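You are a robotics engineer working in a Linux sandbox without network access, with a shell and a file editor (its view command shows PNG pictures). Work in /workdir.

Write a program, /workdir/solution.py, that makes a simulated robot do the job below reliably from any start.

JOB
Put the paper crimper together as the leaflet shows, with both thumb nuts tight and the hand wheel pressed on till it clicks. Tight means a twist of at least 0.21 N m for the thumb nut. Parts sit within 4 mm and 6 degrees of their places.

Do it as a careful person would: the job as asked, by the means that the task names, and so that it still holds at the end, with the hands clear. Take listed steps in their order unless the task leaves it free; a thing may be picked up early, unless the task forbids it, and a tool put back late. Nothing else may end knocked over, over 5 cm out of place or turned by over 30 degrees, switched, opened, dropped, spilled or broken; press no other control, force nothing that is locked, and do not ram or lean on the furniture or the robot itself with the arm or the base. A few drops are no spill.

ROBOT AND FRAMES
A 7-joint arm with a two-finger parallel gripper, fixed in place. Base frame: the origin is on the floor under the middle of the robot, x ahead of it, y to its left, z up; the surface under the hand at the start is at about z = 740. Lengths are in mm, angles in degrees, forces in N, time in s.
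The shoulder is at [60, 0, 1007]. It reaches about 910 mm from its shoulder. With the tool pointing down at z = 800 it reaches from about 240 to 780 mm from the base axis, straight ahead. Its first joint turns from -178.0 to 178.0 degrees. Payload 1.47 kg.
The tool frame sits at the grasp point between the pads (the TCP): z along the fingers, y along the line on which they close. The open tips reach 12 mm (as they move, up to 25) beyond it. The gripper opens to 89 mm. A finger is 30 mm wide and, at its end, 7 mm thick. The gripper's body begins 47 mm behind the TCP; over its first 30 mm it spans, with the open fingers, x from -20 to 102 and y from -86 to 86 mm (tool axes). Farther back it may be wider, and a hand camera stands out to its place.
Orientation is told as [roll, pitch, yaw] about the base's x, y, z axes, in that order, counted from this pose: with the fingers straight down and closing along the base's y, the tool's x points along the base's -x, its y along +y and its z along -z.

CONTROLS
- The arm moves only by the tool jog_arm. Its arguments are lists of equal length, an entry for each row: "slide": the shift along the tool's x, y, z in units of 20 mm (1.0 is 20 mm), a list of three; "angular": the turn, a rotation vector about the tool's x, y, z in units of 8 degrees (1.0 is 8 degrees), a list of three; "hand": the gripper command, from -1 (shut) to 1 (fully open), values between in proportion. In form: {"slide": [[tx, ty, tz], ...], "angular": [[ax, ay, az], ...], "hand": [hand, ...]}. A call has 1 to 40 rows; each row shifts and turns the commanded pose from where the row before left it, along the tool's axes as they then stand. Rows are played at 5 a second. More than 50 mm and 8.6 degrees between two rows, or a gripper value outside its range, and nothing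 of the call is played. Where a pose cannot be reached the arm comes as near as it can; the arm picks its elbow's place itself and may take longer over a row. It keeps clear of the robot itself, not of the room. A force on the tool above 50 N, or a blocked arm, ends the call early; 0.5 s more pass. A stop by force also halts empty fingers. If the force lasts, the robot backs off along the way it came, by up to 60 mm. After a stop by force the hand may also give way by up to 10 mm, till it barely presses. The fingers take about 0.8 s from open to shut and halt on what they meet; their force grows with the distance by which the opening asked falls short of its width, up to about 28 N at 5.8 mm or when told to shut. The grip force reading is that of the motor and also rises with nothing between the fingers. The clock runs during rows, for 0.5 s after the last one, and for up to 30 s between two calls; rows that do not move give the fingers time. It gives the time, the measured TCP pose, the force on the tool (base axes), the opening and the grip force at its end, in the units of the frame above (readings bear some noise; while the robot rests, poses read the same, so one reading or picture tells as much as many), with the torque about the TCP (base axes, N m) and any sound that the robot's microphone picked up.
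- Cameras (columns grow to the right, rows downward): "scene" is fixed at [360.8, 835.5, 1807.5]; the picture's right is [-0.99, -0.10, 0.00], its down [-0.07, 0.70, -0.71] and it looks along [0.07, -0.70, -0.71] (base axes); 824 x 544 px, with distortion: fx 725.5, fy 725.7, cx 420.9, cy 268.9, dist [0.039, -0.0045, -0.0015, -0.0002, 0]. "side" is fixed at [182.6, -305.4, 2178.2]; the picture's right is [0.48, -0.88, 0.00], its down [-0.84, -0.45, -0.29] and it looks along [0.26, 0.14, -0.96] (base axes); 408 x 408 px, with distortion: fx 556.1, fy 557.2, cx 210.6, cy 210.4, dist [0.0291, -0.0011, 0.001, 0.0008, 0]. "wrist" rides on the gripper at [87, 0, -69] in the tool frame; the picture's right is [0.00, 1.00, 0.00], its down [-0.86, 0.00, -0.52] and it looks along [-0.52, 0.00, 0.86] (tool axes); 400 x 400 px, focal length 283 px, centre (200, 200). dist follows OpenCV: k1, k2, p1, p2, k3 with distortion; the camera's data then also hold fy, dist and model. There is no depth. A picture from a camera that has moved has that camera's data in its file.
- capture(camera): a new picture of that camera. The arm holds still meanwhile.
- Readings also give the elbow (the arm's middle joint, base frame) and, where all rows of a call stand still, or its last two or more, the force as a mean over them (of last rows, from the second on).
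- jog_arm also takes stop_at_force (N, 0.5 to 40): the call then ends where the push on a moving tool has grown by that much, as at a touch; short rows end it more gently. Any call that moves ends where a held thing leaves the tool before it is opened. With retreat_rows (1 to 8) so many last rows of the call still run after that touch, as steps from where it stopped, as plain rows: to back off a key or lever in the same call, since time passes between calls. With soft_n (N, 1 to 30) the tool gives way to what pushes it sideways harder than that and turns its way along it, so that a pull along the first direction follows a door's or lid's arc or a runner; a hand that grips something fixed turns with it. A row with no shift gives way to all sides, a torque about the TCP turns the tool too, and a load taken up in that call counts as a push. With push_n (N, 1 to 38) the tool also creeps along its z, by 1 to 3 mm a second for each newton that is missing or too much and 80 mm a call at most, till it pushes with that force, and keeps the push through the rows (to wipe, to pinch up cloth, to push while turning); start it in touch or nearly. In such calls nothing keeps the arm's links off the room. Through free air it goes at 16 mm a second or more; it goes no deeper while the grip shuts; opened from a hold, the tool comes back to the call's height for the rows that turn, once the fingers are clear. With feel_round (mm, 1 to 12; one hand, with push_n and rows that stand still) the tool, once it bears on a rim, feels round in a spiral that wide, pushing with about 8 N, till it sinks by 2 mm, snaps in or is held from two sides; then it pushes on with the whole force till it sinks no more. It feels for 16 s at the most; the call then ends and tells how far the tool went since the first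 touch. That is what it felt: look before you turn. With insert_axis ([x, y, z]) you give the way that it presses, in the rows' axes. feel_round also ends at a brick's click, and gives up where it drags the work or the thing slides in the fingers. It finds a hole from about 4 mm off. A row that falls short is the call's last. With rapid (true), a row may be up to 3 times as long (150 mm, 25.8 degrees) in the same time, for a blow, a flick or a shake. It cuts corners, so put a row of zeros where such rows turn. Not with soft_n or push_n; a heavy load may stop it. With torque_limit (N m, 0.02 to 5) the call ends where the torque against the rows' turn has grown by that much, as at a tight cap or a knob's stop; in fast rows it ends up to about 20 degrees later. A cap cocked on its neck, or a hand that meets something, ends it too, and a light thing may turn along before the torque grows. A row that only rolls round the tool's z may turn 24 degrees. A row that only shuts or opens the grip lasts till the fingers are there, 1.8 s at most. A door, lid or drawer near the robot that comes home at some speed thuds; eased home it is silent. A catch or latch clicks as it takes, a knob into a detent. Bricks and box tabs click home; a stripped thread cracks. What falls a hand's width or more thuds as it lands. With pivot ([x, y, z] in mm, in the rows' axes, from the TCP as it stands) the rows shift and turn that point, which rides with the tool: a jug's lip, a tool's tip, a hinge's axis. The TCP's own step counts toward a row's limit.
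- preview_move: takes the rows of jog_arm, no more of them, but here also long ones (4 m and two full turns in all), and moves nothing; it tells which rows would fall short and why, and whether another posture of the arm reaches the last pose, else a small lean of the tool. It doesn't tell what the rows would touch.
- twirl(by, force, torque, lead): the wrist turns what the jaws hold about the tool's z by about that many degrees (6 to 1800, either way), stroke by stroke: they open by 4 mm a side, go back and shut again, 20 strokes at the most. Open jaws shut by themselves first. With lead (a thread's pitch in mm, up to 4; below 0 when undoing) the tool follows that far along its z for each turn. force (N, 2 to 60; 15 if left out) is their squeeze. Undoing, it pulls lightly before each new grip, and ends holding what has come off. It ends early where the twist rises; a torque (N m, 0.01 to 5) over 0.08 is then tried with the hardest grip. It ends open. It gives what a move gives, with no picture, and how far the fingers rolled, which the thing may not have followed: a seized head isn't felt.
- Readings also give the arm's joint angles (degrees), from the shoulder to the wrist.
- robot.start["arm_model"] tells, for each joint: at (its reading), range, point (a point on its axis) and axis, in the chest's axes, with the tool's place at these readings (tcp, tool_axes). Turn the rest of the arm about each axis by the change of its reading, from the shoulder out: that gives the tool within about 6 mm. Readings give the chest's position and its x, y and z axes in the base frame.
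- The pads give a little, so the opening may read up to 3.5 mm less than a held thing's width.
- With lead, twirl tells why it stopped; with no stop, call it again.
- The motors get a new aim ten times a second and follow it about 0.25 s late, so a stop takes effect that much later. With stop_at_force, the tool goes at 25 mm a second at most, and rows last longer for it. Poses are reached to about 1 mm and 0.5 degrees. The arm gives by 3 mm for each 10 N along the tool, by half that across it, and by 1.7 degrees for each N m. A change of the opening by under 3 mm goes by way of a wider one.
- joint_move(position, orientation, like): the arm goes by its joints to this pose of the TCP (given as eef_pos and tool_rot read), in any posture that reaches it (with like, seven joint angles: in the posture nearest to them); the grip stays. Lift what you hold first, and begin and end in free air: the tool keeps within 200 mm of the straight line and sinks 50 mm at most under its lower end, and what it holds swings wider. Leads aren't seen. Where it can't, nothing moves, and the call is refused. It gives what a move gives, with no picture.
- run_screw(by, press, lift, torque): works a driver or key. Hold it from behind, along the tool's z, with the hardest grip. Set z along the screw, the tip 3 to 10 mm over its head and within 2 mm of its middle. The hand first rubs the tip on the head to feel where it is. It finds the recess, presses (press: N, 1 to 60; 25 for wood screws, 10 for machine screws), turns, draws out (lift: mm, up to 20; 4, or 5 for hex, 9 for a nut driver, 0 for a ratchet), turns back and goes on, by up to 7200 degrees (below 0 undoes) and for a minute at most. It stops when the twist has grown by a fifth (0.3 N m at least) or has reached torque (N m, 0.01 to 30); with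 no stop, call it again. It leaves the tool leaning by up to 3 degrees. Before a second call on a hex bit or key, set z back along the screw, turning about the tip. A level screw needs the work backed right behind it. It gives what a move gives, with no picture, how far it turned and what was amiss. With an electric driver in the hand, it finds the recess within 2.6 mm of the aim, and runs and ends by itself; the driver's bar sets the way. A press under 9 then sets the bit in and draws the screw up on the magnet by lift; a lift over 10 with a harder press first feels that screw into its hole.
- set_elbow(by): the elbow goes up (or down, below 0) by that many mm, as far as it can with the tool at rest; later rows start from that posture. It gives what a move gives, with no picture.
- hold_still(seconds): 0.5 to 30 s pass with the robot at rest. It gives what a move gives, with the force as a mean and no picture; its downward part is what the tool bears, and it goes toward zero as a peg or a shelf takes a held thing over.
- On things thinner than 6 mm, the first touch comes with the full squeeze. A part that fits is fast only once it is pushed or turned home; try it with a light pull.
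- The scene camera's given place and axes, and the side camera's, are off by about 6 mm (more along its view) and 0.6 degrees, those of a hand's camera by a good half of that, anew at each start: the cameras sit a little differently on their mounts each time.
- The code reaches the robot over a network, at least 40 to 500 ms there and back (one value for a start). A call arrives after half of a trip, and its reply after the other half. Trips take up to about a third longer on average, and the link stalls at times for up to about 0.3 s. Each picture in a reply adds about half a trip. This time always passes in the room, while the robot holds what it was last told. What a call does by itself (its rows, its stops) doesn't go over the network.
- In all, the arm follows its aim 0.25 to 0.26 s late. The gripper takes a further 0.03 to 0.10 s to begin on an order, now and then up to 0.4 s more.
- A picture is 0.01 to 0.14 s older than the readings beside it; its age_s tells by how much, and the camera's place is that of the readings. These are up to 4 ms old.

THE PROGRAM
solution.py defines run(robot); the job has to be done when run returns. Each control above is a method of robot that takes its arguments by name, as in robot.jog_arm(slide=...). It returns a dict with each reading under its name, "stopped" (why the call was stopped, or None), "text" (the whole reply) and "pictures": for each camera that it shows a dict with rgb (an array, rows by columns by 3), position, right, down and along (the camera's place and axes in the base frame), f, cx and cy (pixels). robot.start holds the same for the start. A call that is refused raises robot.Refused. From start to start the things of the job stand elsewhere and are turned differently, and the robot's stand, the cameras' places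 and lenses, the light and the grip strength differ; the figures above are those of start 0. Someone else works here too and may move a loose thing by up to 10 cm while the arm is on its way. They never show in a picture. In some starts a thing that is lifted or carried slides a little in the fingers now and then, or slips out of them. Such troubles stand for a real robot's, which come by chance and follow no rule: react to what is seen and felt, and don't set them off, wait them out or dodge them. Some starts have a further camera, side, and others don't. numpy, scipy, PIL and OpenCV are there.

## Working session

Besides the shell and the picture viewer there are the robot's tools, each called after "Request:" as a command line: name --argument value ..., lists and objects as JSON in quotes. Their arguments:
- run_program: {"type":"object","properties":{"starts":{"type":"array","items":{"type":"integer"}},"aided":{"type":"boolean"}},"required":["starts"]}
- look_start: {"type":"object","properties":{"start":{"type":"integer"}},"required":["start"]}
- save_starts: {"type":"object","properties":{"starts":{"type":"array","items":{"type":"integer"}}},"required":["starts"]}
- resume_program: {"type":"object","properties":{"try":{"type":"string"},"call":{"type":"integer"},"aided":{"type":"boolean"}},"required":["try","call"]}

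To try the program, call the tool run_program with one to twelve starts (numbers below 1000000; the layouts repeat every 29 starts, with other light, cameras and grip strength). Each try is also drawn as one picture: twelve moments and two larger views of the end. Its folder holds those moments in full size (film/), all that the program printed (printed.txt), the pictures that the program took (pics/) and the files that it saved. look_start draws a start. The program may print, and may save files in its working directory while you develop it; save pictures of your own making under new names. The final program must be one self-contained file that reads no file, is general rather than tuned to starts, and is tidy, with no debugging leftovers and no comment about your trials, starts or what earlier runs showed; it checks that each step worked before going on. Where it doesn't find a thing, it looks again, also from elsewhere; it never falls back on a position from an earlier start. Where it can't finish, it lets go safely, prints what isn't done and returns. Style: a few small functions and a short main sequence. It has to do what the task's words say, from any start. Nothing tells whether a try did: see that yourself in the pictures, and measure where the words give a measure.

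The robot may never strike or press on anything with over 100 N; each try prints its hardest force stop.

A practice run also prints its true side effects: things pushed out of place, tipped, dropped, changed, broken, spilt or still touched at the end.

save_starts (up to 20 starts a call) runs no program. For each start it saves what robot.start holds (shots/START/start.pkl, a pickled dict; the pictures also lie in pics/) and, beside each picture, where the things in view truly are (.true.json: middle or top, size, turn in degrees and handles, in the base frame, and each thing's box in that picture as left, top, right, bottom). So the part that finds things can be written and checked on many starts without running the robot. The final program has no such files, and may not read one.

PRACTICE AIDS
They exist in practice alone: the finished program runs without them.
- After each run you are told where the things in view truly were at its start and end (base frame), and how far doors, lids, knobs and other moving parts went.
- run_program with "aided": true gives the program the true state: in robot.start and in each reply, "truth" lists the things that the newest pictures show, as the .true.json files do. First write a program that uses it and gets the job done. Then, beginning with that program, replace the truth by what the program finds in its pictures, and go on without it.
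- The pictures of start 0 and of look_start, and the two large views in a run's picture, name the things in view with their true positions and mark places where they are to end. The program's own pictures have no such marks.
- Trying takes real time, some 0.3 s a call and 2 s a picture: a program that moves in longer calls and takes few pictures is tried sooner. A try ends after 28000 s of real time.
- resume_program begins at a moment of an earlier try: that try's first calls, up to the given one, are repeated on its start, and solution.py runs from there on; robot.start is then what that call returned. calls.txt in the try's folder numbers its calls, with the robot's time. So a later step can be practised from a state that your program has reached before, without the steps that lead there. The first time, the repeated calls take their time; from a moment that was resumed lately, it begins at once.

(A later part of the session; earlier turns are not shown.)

```bash
cd /workdir && ls && ls src dev runs && cat src/10_geometry.py src/20_models.py
```

```text
dev
pics
runs
shots
solution.py
src
start0
stats.py
v
dev:
base0.py
build.py
cal007.pkl
cam.py
e1.py
e2.py
e3.py
e4.py
geom.py
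h1.py
harness.py
m1.py
m2.py
m3.py
m4.py
measure.py
resume.py
rv.py
sol.py
survey0.py
t1.py
t2.py
t3.py
t4.py
t5.py
t6.py

runs:
003_start0
005_start0
006_start0
006_start1
007_start0
007_start1
007_start2
007_start21
007_start22
007_start3
007_start4
007_start5
007_start6
007_start7
007_start8
007_start9
008_start3
009_start3
010_start3
011_start3
012_start3
013_start3

src:
10_geometry.py
20_models.py
30_vision.py
40_arm.py
50_bench.py
60_work.py
"""Puts the paper crimper together, step by step as its leaflet shows.

Things are found by fitting their outlines to pictures of the hand camera.
A pose is a 4 x 4 matrix in the base frame; lengths are in mm, angles in degrees.
"""
from dataclasses import dataclass, field
from functools import cache, cached_property
from itertools import pairwise, product

import cv2
import numpy as np
from scipy.spatial import ConvexHull
from scipy.spatial.transform import Rotation

inv, norm = np.linalg.inv, np.linalg.norm


class Unfinished(Exception):
    """The job cannot be carried on."""


# ---------------------------------------------------------------- poses

def pose(position=(0, 0, 0), rotation=np.eye(3)):
    T = np.eye(4)
    T[:3, :3], T[:3, 3] = rotation, position
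    return T


def shift(x=0, y=0, z=0):
    return pose((x, y, z))


def turn(x=0, y=0, z=0):
    return pose(rotation=Rotation.from_rotvec([x, y, z], degrees=True).as_matrix())


def twist(v):
    return shift(*v[:3]) @ turn(*v[3:])


def untwist(T):
    return np.r_[T[:3, 3], Rotation.from_matrix(T[:3, :3]).as_rotvec(degrees=True)]


def apply(T, points):
    return np.asarray(points, float) @ T[:3, :3].T + T[:3, 3]


def heading(T):
    return np.degrees(np.arctan2(T[1, 0], T[0, 0]))


# ---------------------------------------------------------------- shapes

def box(x0, x1, y0, y1, z0, z1):
    return np.array(list(product((x0, x1), (y0, y1), (z0, z1))), float)


def prism(outline, start, end, axis):
    return np.array([np.insert(np.array(p, float), axis, t) for t in (start, end) for p in outline])


def polygon(radius, corners, centre=(0, 0)):
    a = (np.arange(corners) + .5) * 2 * np.pi / corners
    return centre + radius * np.c_[np.cos(a), np.sin(a)]


def edge_samples(solid, spacing):
    """Rows of point, tangent and the two face normals along the edges of a convex solid."""
    hull = ConvexHull(solid)
    for face, side in product(range(len(hull.simplices)), range(3)):
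        other = hull.neighbors[face, side]
        a, b = hull.equations[face, :3], hull.equations[other, :3]
        if other > face and a @ b < .9999:
            p, q = solid[np.delete(hull.simplices[face], side)]
            count = max(1, round(norm(q - p) / spacing))
            for t in (np.arange(count) + .5) / count:
                yield p + t * (q - p), (q - p) / norm(q - p), a, b


def ring_samples(centre, radius, normal):
    """The same rows round the mouth of a hole in a face."""
    normal = np.array(normal, float)
    for c, s in polygon(1, 16):
        out = c * np.roll(normal, 1) + s * np.roll(normal, 2)
        yield centre + radius * out, np.cross(normal, out), normal, normal


class Shape:
    """A union of convex solids; with a spacing, it also knows the edges that pictures show."""

    def __init__(self, solids, spacing=None, holes=()):
        self.solids = solids
        self.corners = np.vstack(solids)
        self.low, self.high = self.corners.min(0), self.corners.max(0)
        self.middle = (self.low + self.high) / 2
        self.faces = [np.unique(ConvexHull(s).equations.round(5), axis=0) for s in solids]
        if spacing:
            self.add_edges(spacing, holes)
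            grid = np.array(list(product(*np.linspace(self.low, self.high, 9)[1:-1].T)))
            self.core = grid[self.distance(grid) < 0]

    def add_edges(self, spacing, holes):
        edges = np.array([row for s in self.solids for row in edge_samples(s, spacing)])
        point, tangent, a, b = edges.transpose(1, 0, 2)
        solid = sum((self.distance(point + .1 * (c * a + s * np.cross(tangent, a))) < 0) * 1
                    for c, s in polygon(1, 16))
        sharp = (a * b).sum(1) < .8
        real = np.where(sharp, (solid != 8) & (solid < 15), solid < 10)
        rings = np.array([row for hole in holes for row in ring_samples(*hole)]).reshape(-1, 4, 3)
        self.edges = np.vstack([edges[real], rings])
        self.sharp = np.r_[sharp[real], np.ones(len(rings), bool)]

    @cached_property
    def skeleton(self):
        """The corners, and points along the edges."""
        spacing = max(5, norm(self.high - self.low) / 60)
        return np.vstack([self.corners, *(row[0] for s in self.solids for row in edge_samples(s, spacing))])

    def distance(self, points):
        """A lower bound of each point's distance from the shape, below 0 inside."""
        return np.min([(points @ f[:, :3].T + f[:, 3]).max(1) for f in self.faces], axis=0)

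    def hides(self, points, eye, margin=-.05):
        """Which of the points the shape, grown by the margin, hides from the eye."""
        hidden = np.zeros(len(points), bool)
        for f in self.faces:
            rate = (eye - points) @ f[:, :3].T + 1e-9
            cross = (margin - points @ f[:, :3].T - f[:, 3]) / rate
            hidden |= np.where(rate > 0, cross, 1).min(1) > np.where(rate < 0, cross, 0).max(1) + 3e-4
        return hidden

    def seen_from(self, eye):
        """Points and tangents of the edges that the eye sees, and which of them are outline."""
        point, tangent, a, b = self.edges.transpose(1, 0, 2)
        front_a, front_b = (((eye - point) * n).sum(1) > 0 for n in (a, b))
        seen = np.flatnonzero(np.where(self.sharp, front_a | front_b, front_a ^ front_b))
        seen = seen[~self.hides(point[seen], eye)]
        return point[seen], tangent[seen], (front_a ^ front_b)[seen]


@dataclass(eq=False)
class Thing:
    shape: Shape
    pose: np.ndarray
    kind: object = None
    score: float = 0

    @property
    def middle(self):
        return apply(self.pose, self.shape.middle)


def gap(a, b, enough=30):
    """About the distance between two things, as long as it is less than enough."""
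    least = enough
    for one, other in ((a, b), (b, a)):
        points = apply(inv(one.pose) @ other.pose, other.shape.skeleton)
        points = points[np.all(np.abs(points - one.shape.middle) < one.shape.high - one.shape.middle + enough, axis=1)]
        least = one.shape.distance(points).min(initial=least) if len(points) else least
    return least


# ---------------------------------------------------------------- the kit
# A part's origin is under its middle, and the fingers close along its y.
# The frame's origin is on the table; the paper runs along its x, the rollers lie along its y.

TABLE = 740
SIDES = (1, -1)
UP = (0, 0, 1)
STUDS = [(-21, 50), (21, -50)]


def frame_shape():
    solids, screws = [box(-69.7, 69.7, -74.6, 74.6, 0, 10.2)], []
    for s, t in product(SIDES, SIDES):
        post = [(t * 10.2, 10.2), (t * 29.8, 10.2), (t * 29.8, 86.9), (t * 12, 86.9), (t * 10.2, 84.5)]
        solids += [prism(post, s * 44.3, s * 55.8, 1), prism(polygon(2.8, 12, (s * 43, t * 13)), 44, 52.6, 2)]
        screws.append(((t * 59, s * 65, 12.2), 3.7, UP))
    for s, stud in zip(SIDES, STUDS):
        solids += [box(-10.2, 10.2, s * 44.3, s * 55.8, 10.2, 18), box(s * 35.3, s * 50.7, -20.6, 20.6, 10.2, 44),
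                   prism(polygon(3, 12, stud), 86.9, 107, 2)]
    return Shape(solids, 3, screws)


def block_shape():
    solids = [box(-4.4, 4.4, -9.1, 9.1, 0, 18.5)]
    for s in SIDES:
        solids.append(prism([(s * 4.4, 0), (s * 9.4, 0), (s * 9.4, 28), (s * 6.5, 28), (s * 4.4, 24.7)], -9.1, 9.1, 1))
        solids += [box(s * 9.4, s * 13.95, t * 6.8, t * 9.1, 0, 28) for t in SIDES]
    return Shape(solids, 1.3)


def roller_shape(long_end):
    body, shaft = polygon(13.9, 24, (0, 14)), polygon(4, 16, (0, 14))
    return Shape([prism(body, -39, 39, 0), prism(shaft, -long_end, 61.5, 0)], 2)


def guide_shape():
    lips = [box(-22, 22, s * 24.3, s * 27.8, 0, 16) for s in SIDES]
    return Shape([box(-22, 22, -24.3, 24.3, 0, 8.1)] + lips, 2, [((0, s * 13, 8.1), 3.4, UP) for s in SIDES])


def bridge_shape():
    tabs = [box(s * 45, s * 55, -8.8, 8.8, 0, 12) for s in SIDES]
    return Shape([box(-60, 60, -29.1, 29.1, 12, 20)] + tabs, 2.5, [((y, -x, 20), 3.35, UP) for x, y in STUDS])


def nut_shape():
    return Shape([prism(polygon(13.8, 24), 0, 15, 2)], 2, [((0, 0, 15), 3.4, UP), ((0, 0, 0), 3.4, (0, 0, -1))])


def wheel_shape():
    """Its hole is in the face toward -x."""
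    return Shape([prism(polygon(19.3, 8, (0, 18)), -12.7, 12.7, 0)], 1.5)


@dataclass(eq=False)
class Kind:
    name: str
    shape: Shape
    colour: str
    count: int
    symmetry: int           # it looks the same when turned by this much about its z
    width: float            # between the pads
    tip: float              # height of the finger tips over its underside, when held
    raised: float = 0       # height of its underside over the table, as it is laid out
    rests: list = field(default_factory=list)   # other ways in which it can lie


BLOCK = Kind("bearing block", block_shape(), "brass", 4, 180, 18, 14)
DRIVE = Kind("drive roller", roller_shape(82), "red", 1, 360, 27, 6, raised=7)
ROLLER = Kind("top roller", roller_shape(61.5), "cream", 1, 180, 27, 6, raised=7)
GUIDE = Kind("paper guide", guide_shape(), "grey", 2, 180, 56, 2.5)
BRIDGE = Kind("bridge plate", bridge_shape(), "green", 1, 180, 58, 8)
NUT = Kind("thumb nut", nut_shape(), "black", 2, 15, 27.5, 2.5)
WHEEL = Kind("hand wheel", wheel_shape(), "red", 1, 180, 36, 7)
KINDS = [DRIVE, ROLLER, BRIDGE, WHEEL, BLOCK, NUT, GUIDE]

FRAME = frame_shape()
LEAFLET = Shape([prism([(2, 0), (0, 4), (146, 266), (200, 0)], -210, 210, 1)], 8)
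ROLLER_REST = Shape([box(-58, 58, -48, 48, 0, 5)] + [box(s * 42, s * 54, -52, 52, 0, 24) for s in SIDES])
WALL = Shape([box(0, 1200, -100, 0, 0, 900)])


# ---------------------------------------------------------------- the hand

FULLY_OPEN = 88.9
FINGERS_DOWN = turn(y=180)
CAMERA_MOUNT = pose((86.8, 0, -69), Rotation.from_euler("xz", [-31.15, 90], degrees=True).as_matrix())


def tip_reach(opening):
    """How far the finger tips stand beyond the TCP; they swing on links 55 mm long."""
    return np.sqrt(55 ** 2 - (opening / 2 - 9) ** 2) - 30


@cache
def finger_shape(opening):
    y, z = opening / 2, tip_reach(opening)
    return Shape([part for s in SIDES for part in (box(-15, 15, s * y, s * (y + 7), z - 37, z),
                                                   box(-8, 8, s * (y + 7), s * (y + 12), z - 40, z - 14),
                                                   box(-17, 17, s * (y + 3), s * (y + 20), z - 56, z - 37),
                                                   box(-17, 17, s * (y + 3), s * (y + 40), z - 72, z - 50))])


@cache
def hand_shape(opening):
    y = max(opening / 2 + 42, 60)
    body = [box(-20, 20, -y, y, -77, -47), box(-38, 38, -55, 55, -150, -77), box(-68, -38, -30, 30, -135, -77),
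            prism(polygon(46, 12), -290, -150, 2)]
    camera = [box(68, 104, -18, 18, -88, -47), box(38, 80, -9, 9, -135, -80)]
    return Shape(finger_shape(opening).solids + body + camera)
```

```bash
cd /workdir && cat src/30_vision.py src/40_arm.py
```

```text
# ---------------------------------------------------------------- pictures

def colour_masks(rgb):
    """Which pixels have each of the kit's colours, with the table taken as grey."""
    image = cv2.GaussianBlur(rgb.astype(np.float32) + 1, (0, 0), .7)
    light = image.mean(2)
    tint = np.median((image / light[..., None])[(light > 60) & (light < 235)], axis=0)
    r, g, b = (image / tint).transpose(2, 0, 1)
    spread = 1 - np.minimum(np.minimum(r, g), b) / np.maximum(np.maximum(r, g), b)
    around = cv2.blur(cv2.morphologyEx(light, cv2.MORPH_CLOSE, np.ones((85, 85))), (31, 31))
    black = (light < .58 * np.minimum(around, np.median(light) * 1.1)) & (spread < .35)
    return {"green": (g > 1.05 * r) & (g > 1.08 * b) & (r > .9 * b),
            "brass": (b < .86 * r) & (g - b > .58 * (r - b)) & (g < 1.02 * r),
            "red": (g < .68 * r) & (np.abs(g - b) < .13 * r),
            "cream": (b < .96 * r) & (b > .65 * r) & (g > .93 * r) & (g < 1.03 * r),
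            "grey": (spread < .18) & (b > .95 * r),
            "black": black}


class View:
    """A picture of the hand camera, with the tool's pose and what may hide things in it."""

    def __init__(self, picture, tool, mount, opening, screens=()):
        self.tool, self.mount, self.opening = tool, mount, opening
        self.focal, self.centre = picture["f"], np.array([picture["cx"], picture["cy"]])
        self.screens = [Thing(finger_shape(round(opening)), tool), *screens]
        self.rgb = np.asarray(picture["rgb"])
        self.size = np.array(self.rgb.shape[1::-1])
        r, g, b = np.float32(self.rgb * (180 / max(np.median(self.rgb), 60))).transpose(2, 0, 1)
        self.image = cv2.GaussianBlur(np.dstack([(r + g + b) / 3, r - g, b - (r + g) / 2]), (0, 0), .5)
        self.colours = colour_masks(self.rgb)

    @property
    def camera(self):
        return self.tool @ self.mount

    def pixels(self, points):
        seen = apply(inv(self.camera), points)
        return seen[:, :2] / np.maximum(seen[:, 2:], 1) * self.focal + self.centre

    def on_level(self, pixels, z):
        rays = np.c_[(np.atleast_2d(pixels) - self.centre) / self.focal, np.ones(np.size(pixels) // 2)]
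        rays = rays @ self.camera[:3, :3].T
        return self.camera[:3, 3] + rays * (z - self.camera[2, 3]) / np.minimum(rays[:, 2:], -1e-3)

    def shows(self, points, screened=True):
        """Which of the points lie in the picture, with nothing known before them."""
        uv = self.pixels(points)
        shown = (uv > 2).all(1) & (uv < self.size - 3).all(1)
        for screen in self.screens if screened else ():
            back = inv(screen.pose)
            shown &= ~screen.shape.hides(apply(back, points), apply(back, self.camera[:3, 3]), .4)
        return shown

    def edges(self, shape, T, screened=True):
        """Points, pixels, normals in the picture and weights of the edges that a shape would show."""
        point, tangent, outline = shape.seen_from(apply(inv(T), self.camera[:3, 3]))
        point, ahead = apply(T, point), apply(T, point + .1 * tangent)
        uv = self.pixels(point)
        along = self.pixels(ahead) - uv
        length = norm(along, axis=1)
        keep = self.shows(point, screened) & (length > .01)
        normal = along[keep, ::-1] * (-1, 1) / length[keep, None]
        weight = length[keep] / length.max() * np.where(outline[keep], 1, .5)
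        return point[keep], uv[keep], normal, weight

    def nearest_edge(self, uv, normal, reach):
        """How far along each normal the picture has an edge, and how clear that is (0 to 1)."""
        steps = np.arange(-reach - 1, reach + 1.01, .5)
        profile = 0
        for aside in (-1, 0, 1):
            at = (uv + aside * normal[:, ::-1] * (-1, 1))[:, None] + steps[:, None] * normal[:, None]
            profile += cv2.remap(self.image, at.astype(np.float32), None, cv2.INTER_CUBIC,
                                 borderMode=cv2.BORDER_REPLICATE) / 3
        slope = norm(profile[:, 2:] - profile[:, :-2], axis=2)
        before, here, after, steps = slope[:, :-2], slope[:, 1:-1], slope[:, 2:], steps[2:-2]
        merit = (here >= before) * (here > after) * (here > 2) * np.sqrt(here) * np.exp(-1.4 * (steps / reach) ** 2)
        best = np.arange(len(uv)), merit.argmax(1)
        fine = .25 * (before - after)[best] / np.minimum((before - 2 * here + after)[best], -1e-6)
        found = merit[best] > 0
        return found * (steps[best[1]] + fine), found * np.minimum(here[best] / 10, 1)

    def silhouette(self, thing, grow=0):
        mask = np.zeros(self.rgb.shape[:2], np.uint8)
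        for solid in thing.shape.solids:
            uv = self.pixels(apply(thing.pose, solid)).clip(-5000, 5000)
            cv2.fillConvexPoly(mask, cv2.convexHull(uv.round().astype(np.int32)), 1)
        return cv2.dilate(mask, np.ones((2 * grow + 1,) * 2)) > 0

    def share(self, colour, points):
        """The share of the points in sight that have the colour."""
        u, v = self.pixels(points[self.shows(points)]).round().astype(int).T
        return self.colours[colour][v, u].mean() if len(u) else 0


# ---------------------------------------------------------------- fitting shapes to pictures

# How far a pose may be off, along and about its axes.
ON_TABLE = np.array([20, 20, 1e-3, 1e-3, 1e-3, 30])
IN_FINGERS = np.array([3, .5, 1e-3, 1e-3, 1e-3, 1e-3])


def edge_misses(view, shape, T, reach):
    """A shape's edge points, by how many pixels the picture's edges miss them, the weights of the
    misses, and how each changes as its point moves."""
    point, uv, normal, weight = view.edges(shape, T)
    if not len(point):
        return point, weight, weight, point
    miss, clarity = view.nearest_edge(uv, normal, reach)
    seen = apply(inv(view.camera), point)
    rate = np.c_[normal, -(normal * seen[:, :2]).sum(1) / seen[:, 2]] * view.focal / seen[:, 2:]
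    return point, miss, weight * clarity, rate @ view.camera[:3, :3].T


def sensitivity(point, rate, axes):
    """How the misses change as the points shift along and turn about the given axes."""
    rate = rate @ axes[:3, :3]
    return np.c_[rate, np.radians(np.cross(apply(inv(axes), point), rate))]


def robust_step(rows, miss, weight, reach, moved, spread):
    """The step that best removes the misses, where strays count little and a prior holds it back."""
    step, prior = np.zeros(len(spread)), 1 / spread ** 2
    for _ in range(6):
        w = weight / (1 + ((miss - rows @ step) / (.25 * reach)) ** 2)
        step = np.linalg.solve(rows.T @ (rows * w[:, None]) + np.diag(prior), rows.T @ (w * miss) - prior * moved)
    return step


def fit(views, shape, T, spread=ON_TABLE, axes=None, reaches=(4, 3, 2, 1.5, 1.5)):
    """Moves the pose T till the shape's edges lie on those of the views."""
    axes = pose(apply(T, shape.middle)) if axes is None else axes
    moved = np.zeros(6)
    for reach in reaches:
        now = axes @ twist(moved) @ inv(axes) @ T
        point, miss, weight, rate = map(np.concatenate, zip(*(edge_misses(v, shape, now, reach) for v in views)))
        moved += robust_step(sensitivity(point, rate, axes @ twist(moved)), miss, weight, reach, moved, spread)
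    return axes @ twist(moved) @ inv(axes) @ T


def support(view, shape, T):
    """The share of a shape's edges in sight that the picture bears out."""
    _, uv, normal, weight = view.edges(shape, T)
    if len(uv) < 20:
        return 0
    miss, clarity = view.nearest_edge(uv, normal, 2)
    return np.average(clarity * np.exp(-(miss / .9) ** 2), weights=weight)


def likeness(view, kind, T):
    """How well a part at this pose explains the picture, from 0 to 1."""
    return support(view, kind.shape, T) * min(1, view.share(kind.colour, apply(T, kind.shape.core)) / .5)


def calibrate(views, frame):
    """Fits the camera's mount and the frame's pose together, to views of the frame from many sides."""
    moved, spread = np.zeros(12), np.r_[5, 5, 8, .6, .6, .6, ON_TABLE]
    for reach in (10, 8, 6, 4, 3, 2, 2, 1.5, 1.5, 1.5, 1.5):
        here, found = frame @ twist(moved[6:]), []
        for view in views:
            view.mount = CAMERA_MOUNT @ twist(moved[:6])
            point, miss, weight, rate = edge_misses(view, FRAME, here, reach)
            found.append((np.c_[-sensitivity(point, rate, view.camera), sensitivity(point, rate, here)], miss, weight))
        moved += robust_step(*map(np.concatenate, zip(*found)), reach, moved, spread)
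    return CAMERA_MOUNT @ twist(moved[:6]), frame @ twist(moved[6:])


# ---------------------------------------------------------------- searching pictures

def edge_maps(view):
    """For eight directions, how clear an edge of that direction lies at or beside each pixel."""
    dx, dy = (cv2.Sobel(view.image, cv2.CV_32F, *order) / 8 for order in ((1, 0), (0, 1)))
    xx, yy, xy = (dx * dx).sum(2), (dy * dy).sum(2), (dx * dy).sum(2)
    slope, angle = np.sqrt(xx + yy), np.arctan2(2 * xy, xx - yy) / 2
    clarity = slope ** 2 / (slope ** 2 + 25)
    return [cv2.blur(clarity * np.cos(angle - k * np.pi / 8) ** 10, (2, 2)) for k in range(8)]


def search(view, maps, shape, poses, radius, colour=None, keep=3):
    """Slides the shape's edges at each of the poses over the picture; gives the best placings."""
    layers = np.stack([*maps, view.colours[colour] if colour else maps[0] * 0]).astype(np.float32)
    layers = np.pad(layers, ((0, 0), (radius, radius), (radius, radius)))
    windows = np.lib.stride_tricks.sliding_window_view(layers, (2 * radius + 1,) * 2, axis=(1, 2))
    found = []
    for T in poses:
        _, uv, normal, weight = view.edges(shape, T, screened=False)
        core = apply(T, shape.core[::3])
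        core = view.pixels(core[view.shows(core, screened=False)]).round().astype(int)
        if len(uv) < 20:
            continue
        some = slice(None, None, 1 + len(uv) // 200)
        u, v = uv[some].round().astype(int).T
        direction = (np.arctan2(normal[some, 1], normal[some, 0]) * 8 / np.pi).round().astype(int) % 8
        merit = np.tensordot(weight[some] / weight[some].sum(), windows[direction, v, u], 1)
        merit += .4 * windows[8, core[:, 1], core[:, 0]].sum(0) / max(len(core), 1)
        middle = apply(T, shape.middle)
        offset = np.array(np.unravel_index(merit.argmax(), merit.shape))[::-1] - radius
        moved = view.on_level(view.pixels([middle]) + offset, middle[2])[0]
        found.append((merit.max(), pose(moved - middle) @ T))
    return [T for _, T in sorted(found, key=lambda item: -item[0])[:keep]]


def lying_at(kind, xy, yaw, rest=None):
    """The pose of a part with its middle over xy: as it is laid out, or resting in another way."""
    T = turn(z=yaw) @ (np.eye(4) if rest is None else rest)
    lowest = apply(T, kind.shape.corners)[:, 2].min() - (kind.raised if rest is None else 0)
    return pose([*(xy - apply(T, kind.shape.middle)[:2]), TABLE - lowest]) @ T


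def best_part(view, maps, kind, xy, radius, fallen=False):
    """The part of this kind that best explains the picture within radius (mm) of xy."""
    pixels = int(radius * view.focal / norm(view.camera[:3, 3] - [*xy, TABLE])) + 1
    options = []
    for rest in [None] + (kind.rests if fallen else []):
        yaws = np.arange(0, kind.symmetry if rest is None else 360, 6 if kind.shape.high[0] > 40 else 10)
        poses = [lying_at(kind, xy, yaw, rest) for yaw in yaws]
        options += [fit([view], kind.shape, T, reaches=(3, 2, 1.5, 1.5))
                    for T in search(view, maps, kind.shape, poses, pixels, kind.colour)]
    parts = [Thing(kind.shape, T, kind, likeness(view, kind, T)) for T in options]
    return max(parts, key=lambda part: part.score, default=None)


def find_parts(view, kinds, free, fallen=False):
    """All likely parts of these kinds among the free pixels of a view."""
    maps, found = edge_maps(view), []
    scale = view.focal / (view.camera[2, 3] - TABLE)
    for kind in kinds:
        size = np.sort((kind.shape.high - kind.shape.low)[:2])[0] * scale
        cue = view.colours[kind.colour].astype(np.float32) if kind.colour != "grey" else 2 * np.max(maps, axis=0)
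        left = free.copy()
        for _ in range(kind.count + 5):
            dense = cv2.GaussianBlur(cue * left, (0, 0), .45 * size)
            v, u = np.unravel_index((dense * left).argmax(), dense.shape)
            if dense[v, u] < .15:
                break
            xy = view.on_level((u, v), TABLE + kind.raised + kind.shape.middle[2])[0, :2]
            part = best_part(view, maps, kind, xy, 6 + .6 * kind.shape.high[0], fallen)
            left &= cv2.circle(np.ones(left.shape, np.uint8), (int(u), int(v)), int(.6 * size), 0, -1) > 0
            if part and part.score > .3:
                part.score *= view.shows(apply(part.pose, kind.shape.core)).mean()
                left &= ~view.silhouette(part, 3)
                found.append(part)
                if part.score > .5:
                    free = free & ~view.silhouette(part, 3)
    return found


def find_frame(view):
    """The frame stands where a picture from above is greenest in the size of its plate."""
    maps, size = edge_maps(view), int(140 * view.focal / (view.camera[2, 3] - TABLE))
    dense = cv2.blur(view.colours["green"].astype(np.float32), (size, size), borderType=cv2.BORDER_CONSTANT)
    v, u = np.unravel_index(dense.argmax(), dense.shape)
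    middle = pose(view.on_level((u, v), TABLE)[0])
    poses = search(view, maps, FRAME, [middle @ turn(z=yaw) for yaw in range(-45, 46, 3)], size // 2, "green")
    frames = [fit([view], FRAME, T) for T in poses]
    return max(frames, key=lambda T: support(view, FRAME, T), default=None)


def find_leaflet(views, near):
    """The leaflet that stands near this point and faces the robot."""
    def merit(T):
        return sum(support(view, LEAFLET, T) * len(view.edges(LEAFLET, T)[0]) for view in views)

    poses = [pose(near + (0, y, 0)) @ turn(z=yaw) for y in (-60, 0, 60) for yaw in range(-24, 25, 2)]
    best = max((fit(views, LEAFLET, T) for view in views for T in search(view, edge_maps(view), LEAFLET, poses, 45)),
               key=merit, default=poses[len(poses) // 2])
    return max((fit(views, LEAFLET, best @ shift(x, y)) for x in (-14, -7, 0) for y in range(-24, 25, 8)), key=merit)


def find_wall(view, frame):
    """The y of the table's right edge, where a wall stands."""
    ys = np.arange(frame[1, 3] - 380, view.on_level((view.size[0] - 8, 100), TABLE)[0, 1], -1)
    uv = view.pixels([(x, y, TABLE) for y in ys for x in range(560, 860, 10)]).reshape(len(ys), -1, 2)
    light = cv2.remap(view.image, np.float32(uv), None, cv2.INTER_LINEAR, borderMode=cv2.BORDER_REPLICATE)[..., 0]
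    step = np.median(np.abs(light[4:] - light[:-4]), axis=1)
    return ys[np.argmax(step > .7 * step.max()) + 2] if step.max() > 5 else ys[-1]


# ---------------------------------------------------------------- the arm

def camera_pose(picture):
    axes = np.transpose([picture["right"], picture["down"], picture["along"]])
    return pose(picture["position"], Rotation.from_matrix(axes).as_matrix())


class Arm:
    """The arm's joints, its plain moves, its fingers and its camera."""

    def __init__(self, robot):
        self.robot, self.reading = robot, robot.start
        model, chest = robot.start["arm_model"], robot.start["chest position"]
        self.zero, self.ranges = np.array(model["at"]), np.transpose(model["range"]).astype(float)
        self.pivots, self.axes = np.add(model["point"], chest), np.array(model["axis"])
        self.home = pose(np.add(model["tcp"], chest), np.transpose(model["tool_axes"]))
        self.ranges[0, 3] = 32      # the elbow stays a little bent
        self.aim, self.hand, self.mount = self.tool, 1., CAMERA_MOUNT
        self.camera_offset = (camera_pose(robot.start["pictures"]["wrist"]) - self.tool @ CAMERA_MOUNT)[:3, 3]

    @property
    def tool(self):
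        tilt = Rotation.from_euler("xyz", self.reading["tool_rot"], degrees=True).as_matrix()
        return pose(self.reading["eef_pos"], tilt) @ FINGERS_DOWN

    @property
    def joints(self):
        return np.array(self.reading["joint angles"])

    @property
    def opening(self):
        return self.reading["gripper_width"]

    @property
    def force(self):
        return np.array(self.reading["force"])

    def chain(self, joints):
        """The tool's pose and the joints' pivots and axes at these joint angles."""
        turns = Rotation.from_rotvec(self.axes * (joints - self.zero)[:, None], degrees=True).as_matrix()
        T, pivots, axes = np.eye(4), [], []
        for R, pivot, axis in zip(turns, self.pivots, self.axes):
            pivots.append(apply(T, pivot))
            axes.append(T[:3, :3] @ axis)
            T = T @ pose(pivot - R @ pivot, R)
        return T @ self.home, np.array(pivots), np.array(axes)

    def posture(self, T):
        """The joint angles that put the tool at T with the elbow up, or None."""
        bearing = heading(np.c_[T[:2, 3] - self.pivots[0, :2]])
        joints = np.array([bearing, 15, 0, 100, 0, 70, bearing - heading(T)])
        for _ in range(25):
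            at, pivots, axes = self.chain(joints)
            error = np.r_[T[:3, 3] - at[:3, 3], 200 * Rotation.from_matrix(T[:3, :3] @ at[:3, :3].T).as_rotvec()]
            if norm(error) < .2:
                joints[6] = (joints[6] + 180) % 360 - 180
                return joints if np.all((joints > self.ranges[0] + 3) & (joints < self.ranges[1] - 3)) else None
            rates = np.c_[np.cross(axes, at[:3, 3] - pivots), 200 * axes].T * [1, 1, 0, 1, 1, 1, 1]
            step = np.degrees(rates.T @ np.linalg.solve(rates @ rates.T + 25 * np.eye(6), error))
            joints += step * min(1, 25 / np.abs(step).max())
        return None

    def move(self, T):
        """Goes by the joints to T: exact, but blind to touches."""
        joints = self.posture(T)
        if joints is None:
            raise Unfinished("a place is out of the arm's reach")
        angles = Rotation.from_matrix((T @ FINGERS_DOWN)[:3, :3]).as_euler("xyz", degrees=True)
        self.reading = self.robot.joint_move(position=T[:3, 3].tolist(), orientation=angles.tolist(),
                                             like=joints.tolist())
        self.aim = self.tool if self.reading["stopped"] else T

    def jog(self, rows, **options):
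        """Plays rows of shift (mm) and turn (degrees) along the tool's axes; tells if it was stopped."""
        rows = np.array(rows, float)
        self.reading = self.robot.jog_arm(slide=(rows[:, :3] / 20).tolist(), angular=(rows[:, 3:] / 8).tolist(),
                                          hand=[self.hand] * len(rows), **options)
        for row in rows:
            self.aim = self.aim @ twist(row)
        if self.reading["stopped"] or "push_n" in options:
            self.aim = self.tool
        return bool(self.reading["stopped"])

    def slide(self, position, touch=None, stride=4):
        """Takes the tool straight to a position; tells if a touch (N) stopped it on the way."""
        way = apply(inv(self.aim), position)
        count = int(np.clip(np.ceil(norm(way) / stride), 1, 40))
        return self.jog([[*way / count, 0, 0, 0]] * count, **({"stop_at_force": touch} if touch else {}))

    def open(self, width):
        self.hand = float(np.clip(2 * width / FULLY_OPEN - 1, -1, 1))
        self.jog(np.zeros((1, 6)))

    def look(self, screens=()):
        picture = self.robot.capture(camera="wrist")["pictures"]["wrist"]
        tool = pose(-self.camera_offset) @ camera_pose(picture) @ inv(CAMERA_MOUNT)
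        return View(picture, tool, self.mount, self.opening, screens)
```

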